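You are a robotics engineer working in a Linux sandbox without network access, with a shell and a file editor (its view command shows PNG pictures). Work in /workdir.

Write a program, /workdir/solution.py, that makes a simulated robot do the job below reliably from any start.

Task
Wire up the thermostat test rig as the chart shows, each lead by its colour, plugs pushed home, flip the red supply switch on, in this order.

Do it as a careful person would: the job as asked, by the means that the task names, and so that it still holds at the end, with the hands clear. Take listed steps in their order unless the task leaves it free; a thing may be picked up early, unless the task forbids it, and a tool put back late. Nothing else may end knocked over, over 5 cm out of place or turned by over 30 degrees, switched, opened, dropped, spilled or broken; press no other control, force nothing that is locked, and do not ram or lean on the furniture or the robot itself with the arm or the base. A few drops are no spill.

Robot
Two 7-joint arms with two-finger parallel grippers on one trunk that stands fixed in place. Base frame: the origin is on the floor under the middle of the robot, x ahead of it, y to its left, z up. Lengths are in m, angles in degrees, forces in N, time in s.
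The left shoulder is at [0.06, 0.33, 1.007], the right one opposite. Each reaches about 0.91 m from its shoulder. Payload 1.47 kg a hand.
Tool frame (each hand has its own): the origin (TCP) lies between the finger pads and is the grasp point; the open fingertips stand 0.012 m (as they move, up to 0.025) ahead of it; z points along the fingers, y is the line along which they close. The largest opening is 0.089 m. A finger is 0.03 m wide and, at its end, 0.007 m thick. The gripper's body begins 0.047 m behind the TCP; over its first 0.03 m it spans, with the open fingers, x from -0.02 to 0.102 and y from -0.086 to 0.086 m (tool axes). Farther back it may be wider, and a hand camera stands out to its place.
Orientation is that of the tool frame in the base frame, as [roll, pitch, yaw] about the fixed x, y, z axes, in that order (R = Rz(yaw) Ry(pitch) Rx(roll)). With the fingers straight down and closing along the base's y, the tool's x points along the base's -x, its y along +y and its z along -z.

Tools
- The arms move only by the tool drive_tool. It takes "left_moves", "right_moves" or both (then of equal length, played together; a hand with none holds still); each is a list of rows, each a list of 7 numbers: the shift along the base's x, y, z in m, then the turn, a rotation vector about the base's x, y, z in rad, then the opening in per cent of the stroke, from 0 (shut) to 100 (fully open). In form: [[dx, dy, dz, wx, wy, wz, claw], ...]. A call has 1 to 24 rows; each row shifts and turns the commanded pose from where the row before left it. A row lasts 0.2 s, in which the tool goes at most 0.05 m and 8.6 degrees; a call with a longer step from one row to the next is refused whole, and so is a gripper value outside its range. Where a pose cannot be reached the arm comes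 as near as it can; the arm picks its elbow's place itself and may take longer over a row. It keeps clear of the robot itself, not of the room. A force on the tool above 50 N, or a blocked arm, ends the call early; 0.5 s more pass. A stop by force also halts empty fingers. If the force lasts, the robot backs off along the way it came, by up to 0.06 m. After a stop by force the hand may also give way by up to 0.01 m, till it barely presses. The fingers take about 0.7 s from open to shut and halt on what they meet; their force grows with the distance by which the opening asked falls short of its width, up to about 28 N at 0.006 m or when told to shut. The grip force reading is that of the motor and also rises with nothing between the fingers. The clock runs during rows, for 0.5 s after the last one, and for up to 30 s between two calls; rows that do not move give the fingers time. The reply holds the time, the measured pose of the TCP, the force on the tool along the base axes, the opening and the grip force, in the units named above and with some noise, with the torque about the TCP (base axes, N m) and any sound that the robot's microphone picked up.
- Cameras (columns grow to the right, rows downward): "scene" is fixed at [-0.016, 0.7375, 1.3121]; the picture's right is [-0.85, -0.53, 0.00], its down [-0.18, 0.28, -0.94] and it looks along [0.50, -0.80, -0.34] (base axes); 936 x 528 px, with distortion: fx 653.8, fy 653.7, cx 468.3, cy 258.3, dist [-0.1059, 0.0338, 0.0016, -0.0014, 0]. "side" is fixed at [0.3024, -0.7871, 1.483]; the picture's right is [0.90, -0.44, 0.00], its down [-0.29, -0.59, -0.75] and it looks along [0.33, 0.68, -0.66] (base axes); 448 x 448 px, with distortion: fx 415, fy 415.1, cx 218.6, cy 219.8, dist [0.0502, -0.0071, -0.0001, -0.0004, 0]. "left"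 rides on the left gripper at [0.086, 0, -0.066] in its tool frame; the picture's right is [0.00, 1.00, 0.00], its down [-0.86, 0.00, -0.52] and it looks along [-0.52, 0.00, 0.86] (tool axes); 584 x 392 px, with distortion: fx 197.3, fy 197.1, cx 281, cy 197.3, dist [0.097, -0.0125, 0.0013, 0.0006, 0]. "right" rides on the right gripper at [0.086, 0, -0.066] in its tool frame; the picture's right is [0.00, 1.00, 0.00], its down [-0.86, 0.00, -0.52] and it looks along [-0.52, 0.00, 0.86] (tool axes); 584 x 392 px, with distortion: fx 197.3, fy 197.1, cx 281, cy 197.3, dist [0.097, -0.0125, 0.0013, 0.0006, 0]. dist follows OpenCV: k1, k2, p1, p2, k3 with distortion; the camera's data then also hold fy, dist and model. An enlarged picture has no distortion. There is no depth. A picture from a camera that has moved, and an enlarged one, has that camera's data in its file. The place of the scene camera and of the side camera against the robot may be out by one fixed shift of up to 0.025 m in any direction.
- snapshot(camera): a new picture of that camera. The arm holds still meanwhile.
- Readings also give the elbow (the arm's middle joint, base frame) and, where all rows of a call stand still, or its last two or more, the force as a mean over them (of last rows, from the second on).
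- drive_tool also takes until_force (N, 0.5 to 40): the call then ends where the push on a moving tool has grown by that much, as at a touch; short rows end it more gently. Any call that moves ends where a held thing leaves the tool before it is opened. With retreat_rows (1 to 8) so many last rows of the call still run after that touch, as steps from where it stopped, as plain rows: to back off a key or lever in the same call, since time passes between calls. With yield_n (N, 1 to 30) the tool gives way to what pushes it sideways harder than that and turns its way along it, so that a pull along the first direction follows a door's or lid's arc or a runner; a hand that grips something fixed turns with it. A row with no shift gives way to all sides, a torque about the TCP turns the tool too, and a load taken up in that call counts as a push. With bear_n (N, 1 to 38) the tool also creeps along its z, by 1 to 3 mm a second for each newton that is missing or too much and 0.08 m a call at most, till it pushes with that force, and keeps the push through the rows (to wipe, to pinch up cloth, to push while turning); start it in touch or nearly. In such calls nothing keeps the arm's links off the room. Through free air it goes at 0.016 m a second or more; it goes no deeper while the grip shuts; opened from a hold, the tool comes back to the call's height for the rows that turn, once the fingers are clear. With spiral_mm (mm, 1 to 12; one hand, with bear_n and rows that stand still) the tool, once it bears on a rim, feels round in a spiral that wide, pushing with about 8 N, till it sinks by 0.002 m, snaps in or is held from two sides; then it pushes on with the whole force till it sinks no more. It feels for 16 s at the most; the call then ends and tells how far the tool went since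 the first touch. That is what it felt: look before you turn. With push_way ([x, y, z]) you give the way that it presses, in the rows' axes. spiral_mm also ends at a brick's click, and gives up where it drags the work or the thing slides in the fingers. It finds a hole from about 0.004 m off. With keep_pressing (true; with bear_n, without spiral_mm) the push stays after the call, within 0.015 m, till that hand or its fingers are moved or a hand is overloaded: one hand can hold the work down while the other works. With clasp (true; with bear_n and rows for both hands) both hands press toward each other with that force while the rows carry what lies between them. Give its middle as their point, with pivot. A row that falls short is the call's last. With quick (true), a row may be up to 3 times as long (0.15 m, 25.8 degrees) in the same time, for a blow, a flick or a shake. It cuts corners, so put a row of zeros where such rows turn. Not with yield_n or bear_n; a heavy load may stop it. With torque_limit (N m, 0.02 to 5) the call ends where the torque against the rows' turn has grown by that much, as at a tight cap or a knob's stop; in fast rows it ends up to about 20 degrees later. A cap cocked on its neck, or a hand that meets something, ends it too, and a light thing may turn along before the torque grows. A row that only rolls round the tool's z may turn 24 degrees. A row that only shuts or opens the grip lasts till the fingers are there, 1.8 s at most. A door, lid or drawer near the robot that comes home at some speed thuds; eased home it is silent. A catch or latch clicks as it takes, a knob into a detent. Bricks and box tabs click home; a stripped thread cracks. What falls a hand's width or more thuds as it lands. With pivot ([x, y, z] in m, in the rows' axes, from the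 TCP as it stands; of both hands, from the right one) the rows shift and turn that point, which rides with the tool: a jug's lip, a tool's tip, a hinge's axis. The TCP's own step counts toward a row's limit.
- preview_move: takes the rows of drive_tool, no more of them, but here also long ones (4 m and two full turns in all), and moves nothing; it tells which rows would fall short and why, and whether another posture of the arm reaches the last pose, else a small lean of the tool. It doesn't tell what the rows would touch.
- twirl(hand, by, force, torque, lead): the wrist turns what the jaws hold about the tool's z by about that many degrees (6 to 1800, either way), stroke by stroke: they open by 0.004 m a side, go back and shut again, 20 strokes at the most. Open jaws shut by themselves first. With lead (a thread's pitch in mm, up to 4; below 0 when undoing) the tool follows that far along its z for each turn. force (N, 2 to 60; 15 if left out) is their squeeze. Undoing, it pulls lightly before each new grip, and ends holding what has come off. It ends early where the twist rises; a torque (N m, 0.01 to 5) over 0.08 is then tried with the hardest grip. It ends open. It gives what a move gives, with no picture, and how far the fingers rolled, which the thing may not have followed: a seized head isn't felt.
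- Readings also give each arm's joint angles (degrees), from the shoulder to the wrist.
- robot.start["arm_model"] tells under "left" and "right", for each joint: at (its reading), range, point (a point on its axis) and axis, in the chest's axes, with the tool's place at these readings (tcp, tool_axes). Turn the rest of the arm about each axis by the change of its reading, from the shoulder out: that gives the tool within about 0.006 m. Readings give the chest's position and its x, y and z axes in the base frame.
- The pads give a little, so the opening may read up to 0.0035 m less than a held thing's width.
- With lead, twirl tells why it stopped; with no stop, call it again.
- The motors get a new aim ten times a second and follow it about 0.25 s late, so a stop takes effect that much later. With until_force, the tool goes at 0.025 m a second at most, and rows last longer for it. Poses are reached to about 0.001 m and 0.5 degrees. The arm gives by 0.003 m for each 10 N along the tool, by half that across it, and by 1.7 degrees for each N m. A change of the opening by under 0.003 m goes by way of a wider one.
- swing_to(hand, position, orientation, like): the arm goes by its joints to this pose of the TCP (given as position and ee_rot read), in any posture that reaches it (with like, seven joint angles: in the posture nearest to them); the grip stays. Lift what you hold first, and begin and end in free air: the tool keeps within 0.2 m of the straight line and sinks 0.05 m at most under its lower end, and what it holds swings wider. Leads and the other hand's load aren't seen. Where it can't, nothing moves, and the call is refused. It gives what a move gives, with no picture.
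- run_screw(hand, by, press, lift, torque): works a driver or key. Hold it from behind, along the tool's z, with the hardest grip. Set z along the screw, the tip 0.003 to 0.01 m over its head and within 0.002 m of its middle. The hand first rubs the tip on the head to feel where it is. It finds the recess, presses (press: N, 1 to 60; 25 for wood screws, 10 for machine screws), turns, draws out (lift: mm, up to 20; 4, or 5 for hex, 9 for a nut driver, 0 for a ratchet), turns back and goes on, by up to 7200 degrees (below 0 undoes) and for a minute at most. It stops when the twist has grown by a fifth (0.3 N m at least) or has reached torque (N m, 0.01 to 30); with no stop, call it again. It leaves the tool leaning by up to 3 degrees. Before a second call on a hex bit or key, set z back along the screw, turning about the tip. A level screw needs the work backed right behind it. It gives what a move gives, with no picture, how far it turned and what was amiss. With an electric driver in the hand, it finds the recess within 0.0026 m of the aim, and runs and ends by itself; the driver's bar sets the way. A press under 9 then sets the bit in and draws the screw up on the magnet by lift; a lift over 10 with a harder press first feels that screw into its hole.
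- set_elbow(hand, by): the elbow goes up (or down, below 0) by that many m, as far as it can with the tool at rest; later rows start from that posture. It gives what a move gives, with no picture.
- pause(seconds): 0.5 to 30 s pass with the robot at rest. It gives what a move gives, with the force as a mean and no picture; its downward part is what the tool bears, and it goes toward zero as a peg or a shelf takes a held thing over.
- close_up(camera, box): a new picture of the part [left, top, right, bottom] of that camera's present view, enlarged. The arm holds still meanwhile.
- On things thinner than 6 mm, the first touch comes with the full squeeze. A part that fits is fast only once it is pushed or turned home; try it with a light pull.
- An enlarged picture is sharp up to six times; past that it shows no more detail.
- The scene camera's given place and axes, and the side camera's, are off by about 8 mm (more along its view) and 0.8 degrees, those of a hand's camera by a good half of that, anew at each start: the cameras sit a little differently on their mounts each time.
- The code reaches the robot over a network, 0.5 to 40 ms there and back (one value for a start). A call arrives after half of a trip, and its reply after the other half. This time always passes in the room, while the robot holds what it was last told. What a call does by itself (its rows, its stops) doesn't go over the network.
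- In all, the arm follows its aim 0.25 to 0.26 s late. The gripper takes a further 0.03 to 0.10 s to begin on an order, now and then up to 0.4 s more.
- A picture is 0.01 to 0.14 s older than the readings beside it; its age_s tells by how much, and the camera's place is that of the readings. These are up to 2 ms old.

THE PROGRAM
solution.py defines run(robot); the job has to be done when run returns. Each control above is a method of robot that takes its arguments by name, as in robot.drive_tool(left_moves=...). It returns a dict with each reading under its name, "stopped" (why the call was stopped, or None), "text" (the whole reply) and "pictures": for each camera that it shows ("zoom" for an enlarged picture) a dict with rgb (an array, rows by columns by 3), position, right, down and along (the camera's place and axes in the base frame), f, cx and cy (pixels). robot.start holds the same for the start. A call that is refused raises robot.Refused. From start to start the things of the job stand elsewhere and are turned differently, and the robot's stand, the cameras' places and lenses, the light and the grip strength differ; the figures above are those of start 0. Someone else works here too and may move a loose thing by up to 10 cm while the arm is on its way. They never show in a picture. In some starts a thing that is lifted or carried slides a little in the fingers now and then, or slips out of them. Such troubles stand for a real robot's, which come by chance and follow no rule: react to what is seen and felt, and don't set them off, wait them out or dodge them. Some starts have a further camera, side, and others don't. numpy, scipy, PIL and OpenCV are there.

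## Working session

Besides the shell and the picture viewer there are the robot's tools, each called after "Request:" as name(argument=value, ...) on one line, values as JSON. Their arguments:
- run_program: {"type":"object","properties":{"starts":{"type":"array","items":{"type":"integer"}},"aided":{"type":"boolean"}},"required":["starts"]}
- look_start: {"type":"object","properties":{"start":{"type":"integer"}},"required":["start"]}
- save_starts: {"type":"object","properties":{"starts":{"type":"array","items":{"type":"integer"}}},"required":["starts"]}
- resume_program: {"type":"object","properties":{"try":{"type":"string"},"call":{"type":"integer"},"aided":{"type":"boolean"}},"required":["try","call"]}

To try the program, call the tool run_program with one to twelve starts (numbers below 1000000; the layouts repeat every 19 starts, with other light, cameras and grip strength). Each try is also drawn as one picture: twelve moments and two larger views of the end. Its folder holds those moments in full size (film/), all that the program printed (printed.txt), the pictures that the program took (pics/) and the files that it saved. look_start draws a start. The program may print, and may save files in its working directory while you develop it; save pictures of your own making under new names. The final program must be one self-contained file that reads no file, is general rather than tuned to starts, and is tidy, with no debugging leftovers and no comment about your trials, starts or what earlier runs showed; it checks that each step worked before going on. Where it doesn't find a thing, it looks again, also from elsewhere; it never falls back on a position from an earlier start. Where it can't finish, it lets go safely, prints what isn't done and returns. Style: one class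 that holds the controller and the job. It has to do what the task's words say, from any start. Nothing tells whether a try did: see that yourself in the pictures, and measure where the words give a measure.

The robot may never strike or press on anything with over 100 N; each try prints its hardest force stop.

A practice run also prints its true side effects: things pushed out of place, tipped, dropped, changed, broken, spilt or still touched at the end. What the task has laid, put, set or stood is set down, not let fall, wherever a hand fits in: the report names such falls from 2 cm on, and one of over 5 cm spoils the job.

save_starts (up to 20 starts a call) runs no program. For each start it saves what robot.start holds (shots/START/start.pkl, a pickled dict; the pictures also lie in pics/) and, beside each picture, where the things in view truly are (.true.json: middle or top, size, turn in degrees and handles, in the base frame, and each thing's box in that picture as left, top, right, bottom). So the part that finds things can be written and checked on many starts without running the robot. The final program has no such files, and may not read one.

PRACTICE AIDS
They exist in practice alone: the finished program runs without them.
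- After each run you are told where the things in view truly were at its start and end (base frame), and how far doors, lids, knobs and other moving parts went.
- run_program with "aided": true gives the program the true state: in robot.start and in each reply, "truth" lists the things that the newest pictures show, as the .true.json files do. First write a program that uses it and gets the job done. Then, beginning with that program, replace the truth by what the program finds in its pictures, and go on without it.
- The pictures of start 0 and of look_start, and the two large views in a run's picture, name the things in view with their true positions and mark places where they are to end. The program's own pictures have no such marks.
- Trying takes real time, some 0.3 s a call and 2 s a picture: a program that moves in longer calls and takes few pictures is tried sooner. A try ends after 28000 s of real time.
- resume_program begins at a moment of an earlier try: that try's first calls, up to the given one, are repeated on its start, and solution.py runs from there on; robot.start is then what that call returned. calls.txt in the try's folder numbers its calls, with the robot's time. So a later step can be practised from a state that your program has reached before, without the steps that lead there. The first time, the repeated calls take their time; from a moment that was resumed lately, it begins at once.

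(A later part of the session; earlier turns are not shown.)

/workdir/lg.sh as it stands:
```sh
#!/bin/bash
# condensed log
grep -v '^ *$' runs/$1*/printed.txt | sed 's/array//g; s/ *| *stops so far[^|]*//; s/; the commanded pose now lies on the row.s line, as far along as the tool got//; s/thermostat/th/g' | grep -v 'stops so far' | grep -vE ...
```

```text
                                                                                                                                                                                                                                                                                                                                                                                                                                                                                                                                                                                                                                                                                                                                                                                                                                                                                                                                                                                                                                                                                                                                                                                                                                                                                                                                                                                                                                                                                                                                                                                                                                                                                                                                                                                                                                                                                                                                                                                                                                                                                                                      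                                                                                                                                                                                                                                                                                                                                                                                                     
RESULT home 10 switch True tries [1, 2, 1, 1, 2, 1, 1, 1, 2, 1] pics 98

start 54: the program ran to its end; ended at 908 s after 639 calls; force stops 0; side effects: none; picture: runs/017_start54/film.png
truly, at the start (base frame, m): red lead middle [0.655, -0.168, 0.743]; red plug middle [0.68, 0.05, 0.746], turned 5.0 degrees; red plug middle [0.63, -0.387, 0.746], turned 178.0 degrees; white lead middle [0.492, -0.249, 0.743]; white plug middle [0.483, -0.027, 0.746], turned 106.0 degrees; white plug middle [0.5, -0.472, 0.746], turned 98.0 degrees; orange lead middle [0.581, -0.197, 0.745]; orange plug middle [0.593, 0.021, 0.746], turned 138.0 degrees; orange plug middle [0.601, -0.415, 0.747], turned 102.0 degrees; blue lead middle [0.657, -0.284, 0.743]; blue plug middle [0.666, -0.065, 0.746], turned 92.0 degrees; blue plug middle [0.64, -0.504, 0.746], turned 121.0 degrees; green lead middle [0.587, -0.279, 0.743]; green plug middle [0.606, -0.061, 0.746], turned 170.0 degrees; green plug middle [0.569, -0.497, 0.746], turned 133.0 degrees; red supply switch middle [0.759, 0.028, 0.825], turned to -12.0 degrees (shut -12.0, open 12.0)
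truly, at the end (base frame, m): red lead middle [0.621, -0.018, 0.763]; red plug middle [0.715, 0.028, 0.785], turned -124.0 degrees; red plug middle [0.715, -0.129, 0.786], turned -137.0 degrees; white lead middle [0.615, -0.099, 0.761]; white plug middle [0.717, -0.063, 0.786], turned 161.0 degrees; white plug middle [0.717, -0.162, 0.786], turned -176.0 degrees; orange lead middle [0.611, -0.258, 0.765]; orange plug middle [0.715, -0.194, 0.786], turned -90.0 degrees; orange plug middle [0.715, -0.332, 0.786], turned 85.0 degrees; blue lead middle [0.609, -0.323, 0.76]; blue plug middle [0.715, -0.228, 0.786], turned -126.0 degrees; blue plug middle [0.715, -0.415, 0.785], turned -19.0 degrees; green lead middle [0.624, -0.35, 0.767]; green plug middle [0.715, -0.26, 0.785], turned 168.0 degrees; green plug middle [0.715, -0.492, 0.786], turned -169.0 degrees; red supply switch middle [0.761, 0.028, 0.825], turned to 12.0 degrees (shut -12.0, open 12.0)
truly, parts that move: red supply switch turns from -12 (shut) to 12 (open) degrees: -12 at the start, -12 to 12 on the way, 12 at the end
                                                                                                                                                                                                                                                                                                                                                                                                                                                                                                                                                                                                                                                                                                                                                                                                                                                                                                                                                                                                                                                                                                                                                                                                                                                                                                                                      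                                                                                                                                                                                                                                                                                                                                                                                                                                                                                                                                                                                                                                                                                                                                                                                                                                                                                                                                                                                                                                                                                                                                                                                    
RESULT home 10 switch True tries [1, 2, 1, 1, 2, 1, 5, 1, 1, 1] pics 113

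start 59: the program ran to its end; ended at 879 s after 612 calls; force stops 0; side effects: none; picture: runs/017_start59/film.png
truly, at the start (base frame, m): red lead middle [0.555, -0.218, 0.743]; red plug middle [0.553, -0.001, 0.747], turned 102.0 degrees; red plug middle [0.539, -0.437, 0.746], turned 100.0 degrees; white lead middle [0.449, -0.221, 0.743]; white plug middle [0.42, -0.005, 0.747], turned 113.0 degrees; white plug middle [0.446, -0.443, 0.746], turned 166.0 degrees; orange lead middle [0.562, -0.126, 0.744]; orange plug middle [0.563, 0.093, 0.746], turned 123.0 degrees; orange plug middle [0.571, -0.346, 0.746], turned 98.0 degrees; blue lead middle [0.627, -0.193, 0.743]; blue plug middle [0.624, 0.027, 0.746], turned 116.0 degrees; blue plug middle [0.629, -0.413, 0.746], turned 115.0 degrees; green lead middle [0.459, -0.108, 0.744]; green plug middle [0.445, 0.111, 0.746], turned 178.0 degrees; green plug middle [0.472, -0.327, 0.746], turned 4.0 degrees; red supply switch middle [0.709, 0.078, 0.825], turned to -12.0 degrees (shut -12.0, open 12.0)
truly, at the end (base frame, m): red lead middle [0.563, 0.023, 0.759]; red plug middle [0.665, 0.078, 0.785], turned -179.0 degrees; red plug middle [0.665, -0.078, 0.786], turned 78.0 degrees; white lead middle [0.561, -0.035, 0.764]; white plug middle [0.667, -0.013, 0.786], turned -159.0 degrees; white plug middle [0.667, -0.112, 0.786], turned -45.0 degrees; orange lead middle [0.558, -0.197, 0.762]; orange plug middle [0.665, -0.144, 0.786], turned -129.0 degrees; orange plug middle [0.665, -0.282, 0.786], turned 25.0 degrees; blue lead middle [0.558, -0.267, 0.762]; blue plug middle [0.665, -0.178, 0.786], turned -98.0 degrees; blue plug middle [0.665, -0.365, 0.785], turned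 29.0 degrees; green lead middle [0.568, -0.304, 0.768]; green plug middle [0.665, -0.212, 0.786], turned 151.0 degrees; green plug middle [0.665, -0.441, 0.786], turned 12.0 degrees; red supply switch middle [0.711, 0.078, 0.825], turned to 12.0 degrees (shut -12.0, open 12.0)
truly, parts that move: red supply switch turns from -12 (shut) to 12 (open) degrees: -12 at the start, -12 to 12 on the way, 12 at the end
                                                                                                                                                                                                                                                                                                                                                                                                                                                                                                                                                                                                                                                                                                                                                                                                                                                                                                                                                                                                                                                                                                                                                                                                                                                                                                                                                                                                                                                                                                                                                                                                                                                                                                                                                                                                                                                                                                                                                                                                                                                             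                                                                                                                                                                                                                                                                                                                                                                                                                                                             
RESULT home 10 switch True tries [1, 1, 1, 1, 3, 2, 2, 1, 3, 1] pics 118

start 68: the program ran to its end; ended at 734 s after 505 calls; force stops 0; side effects: none; picture: runs/017_start68/film.png
truly, at the start (base frame, m): red lead middle [0.517, -0.114, 0.743]; red plug middle [0.513, 0.106, 0.746], turned 99.0 degrees; red plug middle [0.521, -0.334, 0.746], turned 115.0 degrees; white lead middle [0.39, -0.102, 0.743]; white plug middle [0.397, 0.121, 0.746], turned 102.0 degrees; white plug middle [0.382, -0.324, 0.746], turned 94.0 degrees; orange lead middle [0.487, -0.1, 0.744]; orange plug middle [0.485, 0.119, 0.746], turned 68.0 degrees; orange plug middle [0.467, -0.319, 0.746], turned 130.0 degrees; blue lead middle [0.58, -0.057, 0.743]; blue plug middle [0.583, 0.163, 0.746], turned 115.0 degrees; blue plug middle [0.577, -0.277, 0.746], turned 113.0 degrees; green lead middle [0.474, -0.188, 0.743]; green plug middle [0.452, 0.029, 0.746], turned 118.0 degrees; green plug middle [0.506, -0.404, 0.746], turned 120.0 degrees; red supply switch middle [0.659, 0.128, 0.825], turned to -12.0 degrees (shut -12.0, open 12.0)
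truly, at the end (base frame, m): red lead middle [0.517, 0.078, 0.762]; red plug middle [0.614, 0.128, 0.786], turned -81.0 degrees; red plug middle [0.615, -0.029, 0.786], turned 159.0 degrees; white lead middle [0.525, 0.022, 0.77]; white plug middle [0.617, 0.037, 0.786], turned -136.0 degrees; white plug middle [0.618, -0.062, 0.786], turned -126.0 degrees; orange lead middle [0.503, -0.164, 0.762]; orange plug middle [0.615, -0.095, 0.786], turned 49.0 degrees; orange plug middle [0.615, -0.232, 0.785], turned 1.0 degrees; blue lead middle [0.511, -0.208, 0.762]; blue plug middle [0.615, -0.128, 0.786], turned 139.0 degrees; blue plug middle [0.615, -0.315, 0.787], turned -135.0 degrees; green lead middle [0.514, -0.271, 0.765]; green plug middle [0.615, -0.161, 0.786], turned -142.0 degrees; green plug middle [0.615, -0.392, 0.786], turned -91.0 degrees; red supply switch middle [0.661, 0.128, 0.825], turned to 12.0 degrees (shut -12.0, open 12.0)
truly, parts that move: red supply switch turns from -12 (shut) to 12 (open) degrees: -12 at the start, -12 to 12 on the way, 12 at the end
                                                                                                                                                                                                                                                                                                                                                                                                                                                                                                                                                                                                                                                                                                                                                                                                                                                                                                                                                                                                                                                                                                                                                                                                                                                                                                                                          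                                                                                                                                                                                                                                                                                                                                                                                                                                                                                                                                                                                                                                                                                                                                                                                                                                                                                                                                                                                                                                                                                                                                                                                 
RESULT home 10 switch True tries [1, 2, 1, 1, 2, 1, 2, 1, 1, 1] pics 98

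start 57: the program ran to its end; ended at 699 s after 476 calls; force stops 0; side effects: none; picture: runs/017_start57/film.png
truly, at the start (base frame, m): red lead middle [0.625, -0.165, 0.743]; red plug middle [0.634, 0.055, 0.746], turned 93.0 degrees; red plug middle [0.616, -0.386, 0.746], turned 111.0 degrees; white lead middle [0.491, -0.255, 0.743]; white plug middle [0.489, -0.033, 0.746], turned 104.0 degrees; white plug middle [0.491, -0.477, 0.746], turned 96.0 degrees; orange lead middle [0.585, -0.162, 0.743]; orange plug middle [0.596, 0.058, 0.746], turned 123.0 degrees; orange plug middle [0.573, -0.382, 0.746], turned 107.0 degrees; blue lead middle [0.676, -0.241, 0.743]; blue plug middle [0.67, -0.021, 0.746], turned 117.0 degrees; blue plug middle [0.682, -0.461, 0.746], turned 116.0 degrees; green lead middle [0.643, -0.237, 0.743]; green plug middle [0.641, -0.017, 0.746], turned 110.0 degrees; green plug middle [0.644, -0.457, 0.746], turned 99.0 degrees; red supply switch middle [0.759, 0.028, 0.825], turned to -12.0 degrees (shut -12.0, open 12.0)
truly, at the end (base frame, m): red lead middle [0.648, -0.005, 0.762]; red plug middle [0.715, 0.028, 0.787], turned -7.0 degrees; red plug middle [0.715, -0.129, 0.786], turned -29.0 degrees; white lead middle [0.601, -0.109, 0.763]; white plug middle [0.717, -0.063, 0.786], turned -87.0 degrees; white plug middle [0.718, -0.162, 0.786], turned 133.0 degrees; orange lead middle [0.603, -0.265, 0.763]; orange plug middle [0.715, -0.195, 0.785], turned 173.0 degrees; orange plug middle [0.715, -0.332, 0.786], turned 157.0 degrees; blue lead middle [0.608, -0.322, 0.762]; blue plug middle [0.715, -0.228, 0.786], turned -100.0 degrees; blue plug middle [0.715, -0.415, 0.785], turned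 19.0 degrees; green lead middle [0.614, -0.371, 0.765]; green plug middle [0.715, -0.261, 0.786], turned -105.0 degrees; green plug middle [0.715, -0.492, 0.786], turned -177.0 degrees; red supply switch middle [0.761, 0.028, 0.825], turned to 12.0 degrees (shut -12.0, open 12.0)
truly, parts that move: red supply switch turns from -12 (shut) to 12 (open) degrees: -12 at the start, -12 to 12 on the way, 12 at the end
                                                                                                                                                                                                                                                                                                                                                                                                                                                                                                                                                                                                                                                                                                                                                                                                                                                                                                                                                                                                                                                                                                                                                                                                                                                                                                                                                                                                                                                                                                                                                                                                                                                                                                                                                                                                                                                                                                                                                                                                                                                          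                                                                                                                                                                                                                                                                                                                                                                                                                                                                 
RESULT home 10 switch True tries [1, 1, 1, 1, 2, 1, 1, 1, 1, 1] pics 90

start 41: the program ran to its end; ended at 703 s after 497 calls; force stops 0; side effects: none; picture: runs/017_start41/film.png
truly, at the start (base frame, m): red lead middle [0.526, -0.112, 0.743]; red plug middle [0.503, 0.107, 0.747], turned 99.0 degrees; red plug middle [0.539, -0.332, 0.746], turned -33.0 degrees; white lead middle [0.399, -0.118, 0.743]; white plug middle [0.394, 0.105, 0.746], turned 105.0 degrees; white plug middle [0.403, -0.34, 0.746], turned 97.0 degrees; orange lead middle [0.5, -0.003, 0.743]; orange plug middle [0.527, 0.214, 0.746], turned 129.0 degrees; orange plug middle [0.467, -0.22, 0.746], turned 92.0 degrees; blue lead middle [0.583, -0.111, 0.743]; blue plug middle [0.594, 0.109, 0.746], turned 113.0 degrees; blue plug middle [0.571, -0.331, 0.746], turned 111.0 degrees; green lead middle [0.439, -0.085, 0.743]; green plug middle [0.438, 0.136, 0.746], turned 110.0 degrees; green plug middle [0.439, -0.305, 0.746], turned 99.0 degrees; red supply switch middle [0.659, 0.178, 0.825], turned to -12.0 degrees (shut -12.0, open 12.0)
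truly, at the end (base frame, m): red lead middle [0.504, 0.101, 0.763]; red plug middle [0.615, 0.178, 0.785], turned -162.0 degrees; red plug middle [0.615, 0.021, 0.786], turned -132.0 degrees; white lead middle [0.501, 0.042, 0.762]; white plug middle [0.617, 0.087, 0.786], turned 145.0 degrees; white plug middle [0.617, -0.012, 0.785], turned -27.0 degrees; orange lead middle [0.504, -0.114, 0.762]; orange plug middle [0.615, -0.045, 0.786], turned 132.0 degrees; orange plug middle [0.615, -0.182, 0.785], turned 7.0 degrees; blue lead middle [0.508, -0.171, 0.763]; blue plug middle [0.615, -0.078, 0.786], turned -27.0 degrees; blue plug middle [0.615, -0.264, 0.786], turned -101.0 degrees; green lead middle [0.512, -0.226, 0.766]; green plug middle [0.615, -0.111, 0.786], turned 164.0 degrees; green plug middle [0.615, -0.342, 0.786], turned -13.0 degrees; red supply switch middle [0.661, 0.178, 0.825], turned to 12.0 degrees (shut -12.0, open 12.0)
truly, parts that move: red supply switch turns from -12 (shut) to 12 (open) degrees: -12 at the start, -12 to 12 on the way, 12 at the end
                                                                                                                                                                                                                                                                                                                                                                                                                                                                                                                                                                                                                                                                                                                                                                                                                                                                                                                                                                                                                                                                                                                                                                                                                                                                                                                                          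                                                                                                                                                                                                                                                                                                                                                                                                                                                                                                                                                                                                                                                                                                                                                                                                                                                                                                                                                                                                                                                                                                                                                                                 
RESULT home 10 switch True tries [1, 2, 1, 1, 2, 1, 1, 1, 1, 1] pics 94

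start 43: the program ran to its end; ended at 1326 s after 940 calls; force stops 1, the hardest at 50 N; side effects: none; picture: runs/017_start43/film.png
truly, at the start (base frame, m): red lead middle [0.51, -0.099, 0.744]; red plug middle [0.546, 0.117, 0.746], turned 86.0 degrees; red plug middle [0.486, -0.314, 0.747], turned 99.0 degrees; white lead middle [0.355, -0.109, 0.744]; white plug middle [0.371, 0.112, 0.746], turned -2.0 degrees; white plug middle [0.361, -0.33, 0.746], turned 159.0 degrees; orange lead middle [0.364, -0.114, 0.743]; orange plug middle [0.33, 0.1, 0.746], turned 126.0 degrees; orange plug middle [0.41, -0.328, 0.746], turned 132.0 degrees; blue lead middle [0.459, -0.205, 0.743]; blue plug middle [0.385, -0.002, 0.746], turned 119.0 degrees; blue plug middle [0.487, -0.422, 0.746], turned 115.0 degrees; green lead middle [0.489, -0.129, 0.743]; green plug middle [0.442, 0.085, 0.746], turned 125.0 degrees; green plug middle [0.54, -0.343, 0.746], turned 74.0 degrees; red supply switch middle [0.609, 0.078, 0.825], turned to -12.0 degrees (shut -12.0, open 12.0)
truly, at the end (base frame, m): red lead middle [0.46, 0.017, 0.761]; red plug middle [0.565, 0.078, 0.786], turned -173.0 degrees; red plug middle [0.565, -0.078, 0.786], turned -82.0 degrees; white lead middle [0.461, -0.076, 0.764]; white plug middle [0.567, -0.013, 0.786], turned -95.0 degrees; white plug middle [0.567, -0.112, 0.786], turned -20.0 degrees; orange lead middle [0.461, -0.189, 0.772]; orange plug middle [0.565, -0.145, 0.786], turned -140.0 degrees; orange plug middle [0.565, -0.282, 0.785], turned 90.0 degrees; blue lead middle [0.458, -0.272, 0.762]; blue plug middle [0.565, -0.178, 0.786], turned -154.0 degrees; blue plug middle [0.565, -0.365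, 0.786], turned 17.0 degrees; green lead middle [0.473, -0.313, 0.763]; green plug middle [0.565, -0.21, 0.786], turned 167.0 degrees; green plug middle [0.565, -0.442, 0.786], turned -8.0 degrees; red supply switch middle [0.611, 0.078, 0.825], turned to 12.0 degrees (shut -12.0, open 12.0)
truly, parts that move: red supply switch turns from -12 (shut) to 12 (open) degrees: -12 at the start, -12 to 12 on the way, 12 at the end
                                                                                                                                                                                                                                                                                                                                                                                                                                                                                                                                                                                                                                                                                                                                                                                                                                                                                                                                                                                                                                                                                                                                                                                                                                                                                                                                                                                                                                                                                                                                                                                                                                                                                                                                                                                                                                                                                                                                                                                                                                              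                                                                                                                                                                                                                                                                                                                                                                                                                                                                           
RESULT home 10 switch True tries [1, 1, 1, 2, 2, 1, 1, 3, 1, 16] pics 180

start 47: the program ran to its end; ended at 710 s after 505 calls; force stops 0; side effects: none; picture: runs/017_start47/film.png
truly, at the start (base frame, m): red lead middle [0.524, -0.051, 0.743]; red plug middle [0.515, 0.169, 0.747], turned 93.0 degrees; red plug middle [0.532, -0.271, 0.746], turned 162.0 degrees; white lead middle [0.425, 0.037, 0.743]; white plug middle [0.446, 0.258, 0.746], turned 97.0 degrees; white plug middle [0.402, -0.185, 0.746], turned 90.0 degrees; orange lead middle [0.506, 0.027, 0.743]; orange plug middle [0.529, 0.246, 0.746], turned -161.0 degrees; orange plug middle [0.473, -0.191, 0.746], turned 76.0 degrees; blue lead middle [0.565, -0.044, 0.743]; blue plug middle [0.548, 0.175, 0.746], turned 120.0 degrees; blue plug middle [0.582, -0.264, 0.746], turned 118.0 degrees; green lead middle [0.475, -0.037, 0.743]; green plug middle [0.473, 0.183, 0.746], turned 130.0 degrees; green plug middle [0.494, -0.257, 0.746], turned 84.0 degrees; red supply switch middle [0.659, 0.228, 0.825], turned to -12.0 degrees (shut -12.0, open 12.0)
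truly, at the end (base frame, m): red lead middle [0.508, 0.167, 0.762]; red plug middle [0.615, 0.228, 0.786], turned -167.0 degrees; red plug middle [0.615, 0.071, 0.785], turned -30.0 degrees; white lead middle [0.502, 0.091, 0.763]; white plug middle [0.617, 0.137, 0.786], turned -127.0 degrees; white plug middle [0.617, 0.038, 0.786], turned 6.0 degrees; orange lead middle [0.508, -0.049, 0.761]; orange plug middle [0.615, 0.005, 0.786], turned 174.0 degrees; orange plug middle [0.615, -0.132, 0.785], turned 5.0 degrees; blue lead middle [0.507, -0.12, 0.761]; blue plug middle [0.615, -0.028, 0.786], turned -154.0 degrees; blue plug middle [0.615, -0.215, 0.785], turned 14.0 degrees; green lead middle [0.513, -0.173, 0.765]; green plug middle [0.615, -0.061, 0.786], turned -152.0 degrees; green plug middle [0.615, -0.292, 0.785], turned 0.0 degrees; red supply switch middle [0.661, 0.228, 0.825], turned to 12.0 degrees (shut -12.0, open 12.0)
truly, parts that move: red supply switch turns from -12 (shut) to 12 (open) degrees: -12 at the start, -12 to 12 on the way, 12 at the end
                                                                                                                                                                                                                                                                                                                                                                                                                                                                                                                                                                                                                                                                                                                                                                                                                                                                                                                                                                                                                                                                                                                                                                                                                                                                                                                                                 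                                                                                                                                                                                                                                                                                                                                                                                                                                                                                                                                                                                                                                                                                                                                                                                                                                                                                                                                                                                                                                                                                                                                                                          
RESULT home 10 switch True tries [1, 1, 1, 1, 2, 1, 1, 1, 2, 1] pics 94

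start 50: the program ran to its end; ended at 730 s after 520 calls; force stops 0; side effects: none; picture: runs/017_start50/film.png
truly, at the start (base frame, m): red lead middle [0.526, -0.109, 0.743]; red plug middle [0.521, 0.111, 0.746], turned 96.0 degrees; red plug middle [0.529, -0.33, 0.746], turned 114.0 degrees; white lead middle [0.389, -0.075, 0.743]; white plug middle [0.383, 0.147, 0.746], turned 105.0 degrees; white plug middle [0.394, -0.298, 0.746], turned 97.0 degrees; orange lead middle [0.51, -0.187, 0.743]; orange plug middle [0.503, 0.033, 0.746], turned 127.0 degrees; orange plug middle [0.515, -0.407, 0.746], turned 112.0 degrees; blue lead middle [0.577, -0.095, 0.743]; blue plug middle [0.589, 0.125, 0.746], turned 113.0 degrees; blue plug middle [0.564, -0.315, 0.746], turned 111.0 degrees; green lead middle [0.432, -0.141, 0.743]; green plug middle [0.44, 0.079, 0.746], turned 107.0 degrees; green plug middle [0.424, -0.361, 0.746], turned 96.0 degrees; red supply switch middle [0.659, 0.128, 0.825], turned to -12.0 degrees (shut -12.0, open 12.0)
truly, at the end (base frame, m): red lead middle [0.511, 0.067, 0.761]; red plug middle [0.615, 0.128, 0.786], turned -103.0 degrees; red plug middle [0.615, -0.029, 0.786], turned -31.0 degrees; white lead middle [0.501, -0.008, 0.763]; white plug middle [0.617, 0.037, 0.786], turned -144.0 degrees; white plug middle [0.617, -0.062, 0.786], turned -62.0 degrees; orange lead middle [0.507, -0.181, 0.764]; orange plug middle [0.615, -0.095, 0.786], turned -135.0 degrees; orange plug middle [0.615, -0.232, 0.786], turned 53.0 degrees; blue lead middle [0.509, -0.206, 0.765]; blue plug middle [0.615, -0.128, 0.786], turned 178.0 degrees; blue plug middle [0.615, -0.315, 0.786], turned 41.0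 degrees; green lead middle [0.512, -0.276, 0.767]; green plug middle [0.615, -0.161, 0.786], turned 106.0 degrees; green plug middle [0.615, -0.392, 0.786], turned 4.0 degrees; red supply switch middle [0.661, 0.128, 0.825], turned to 12.0 degrees (shut -12.0, open 12.0)
truly, parts that move: red supply switch turns from -12 (shut) to 12 (open) degrees: -12 at the start, -12 to 12 on the way, 12 at the end
                                                                                                                                                                                                                                                                                                                                                                                                                                                                                                                                                                                                                                                                                                                                                                                                                                                                                                                                                                                                                                                                                                                                                                                                                                                                                                                                                                                                                                                                                                                                                                                                                                                                                                                                                                                                                                                                                                                                                                                                                                                                   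                                                                                                                                                                                                                                                                                                                                                                                                                                                        
RESULT home 10 switch True tries [1, 2, 1, 1, 2, 1, 1, 1, 1, 1] pics 94

start 90: the program ran to its end; ended at 840 s after 590 calls; force stops 0; side effects: none; picture: runs/017_start90/film.png
truly, at the start (base frame, m): red lead middle [0.58, -0.211, 0.745]; red plug middle [0.549, 0.003, 0.746], turned 120.0 degrees; red plug middle [0.587, -0.43, 0.746], turned -176.0 degrees; white lead middle [0.437, -0.213, 0.743]; white plug middle [0.439, 0.009, 0.746], turned 103.0 degrees; white plug middle [0.434, -0.436, 0.746], turned 95.0 degrees; orange lead middle [0.586, -0.119, 0.743]; orange plug middle [0.616, 0.091, 0.746], turned 43.0 degrees; orange plug middle [0.545, -0.332, 0.746], turned 168.0 degrees; blue lead middle [0.624, -0.127, 0.744]; blue plug middle [0.573, 0.084, 0.746], turned 140.0 degrees; blue plug middle [0.633, -0.346, 0.746], turned 126.0 degrees; green lead middle [0.492, -0.118, 0.743]; green plug middle [0.5, 0.102, 0.746], turned 107.0 degrees; green plug middle [0.482, -0.338, 0.746], turned 96.0 degrees; red supply switch middle [0.709, 0.078, 0.825], turned to -12.0 degrees (shut -12.0, open 12.0)
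truly, at the end (base frame, m): red lead middle [0.587, -0.042, 0.77]; red plug middle [0.665, 0.077, 0.786], turned 121.0 degrees; red plug middle [0.665, -0.079, 0.785], turned -90.0 degrees; white lead middle [0.552, -0.068, 0.763]; white plug middle [0.667, -0.013, 0.786], turned -125.0 degrees; white plug middle [0.668, -0.112, 0.786], turned 69.0 degrees; orange lead middle [0.593, -0.148, 0.767]; orange plug middle [0.665, -0.144, 0.786], turned -99.0 degrees; orange plug middle [0.665, -0.281, 0.785], turned -26.0 degrees; blue lead middle [0.558, -0.274, 0.76]; blue plug middle [0.665, -0.178, 0.785], turned 178.0 degrees; blue plug middle [0.665, -0.365, 0.786], turned 14.0 degrees; green lead middle [0.563, -0.325, 0.764]; green plug middle [0.665, -0.211, 0.786], turned -163.0 degrees; green plug middle [0.665, -0.442, 0.786], turned 15.0 degrees; red supply switch middle [0.711, 0.078, 0.825], turned to 12.0 degrees (shut -12.0, open 12.0)
truly, parts that move: red supply switch turns from -12 (shut) to 12 (open) degrees: -12 at the start, -12 to 12 on the way, 12 at the end
                                                                                                                                                                                                                                                                                                                                                                                                                                                                                                                                                                                                                                                                                                                                                                                                                                                                                                                                                                                                                                                                                                                                                                                                                                                                                                                                          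                                                                                                                                                                                                                                                                                                                                                                                                                                                                                                                                                                                                                                                                                                                                                                                                                                                                                                                                                                                                                                                                                                                                                                                
RESULT home 10 switch True tries [1, 1, 1, 1, 5, 1, 1, 1, 2, 1] pics 106
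```

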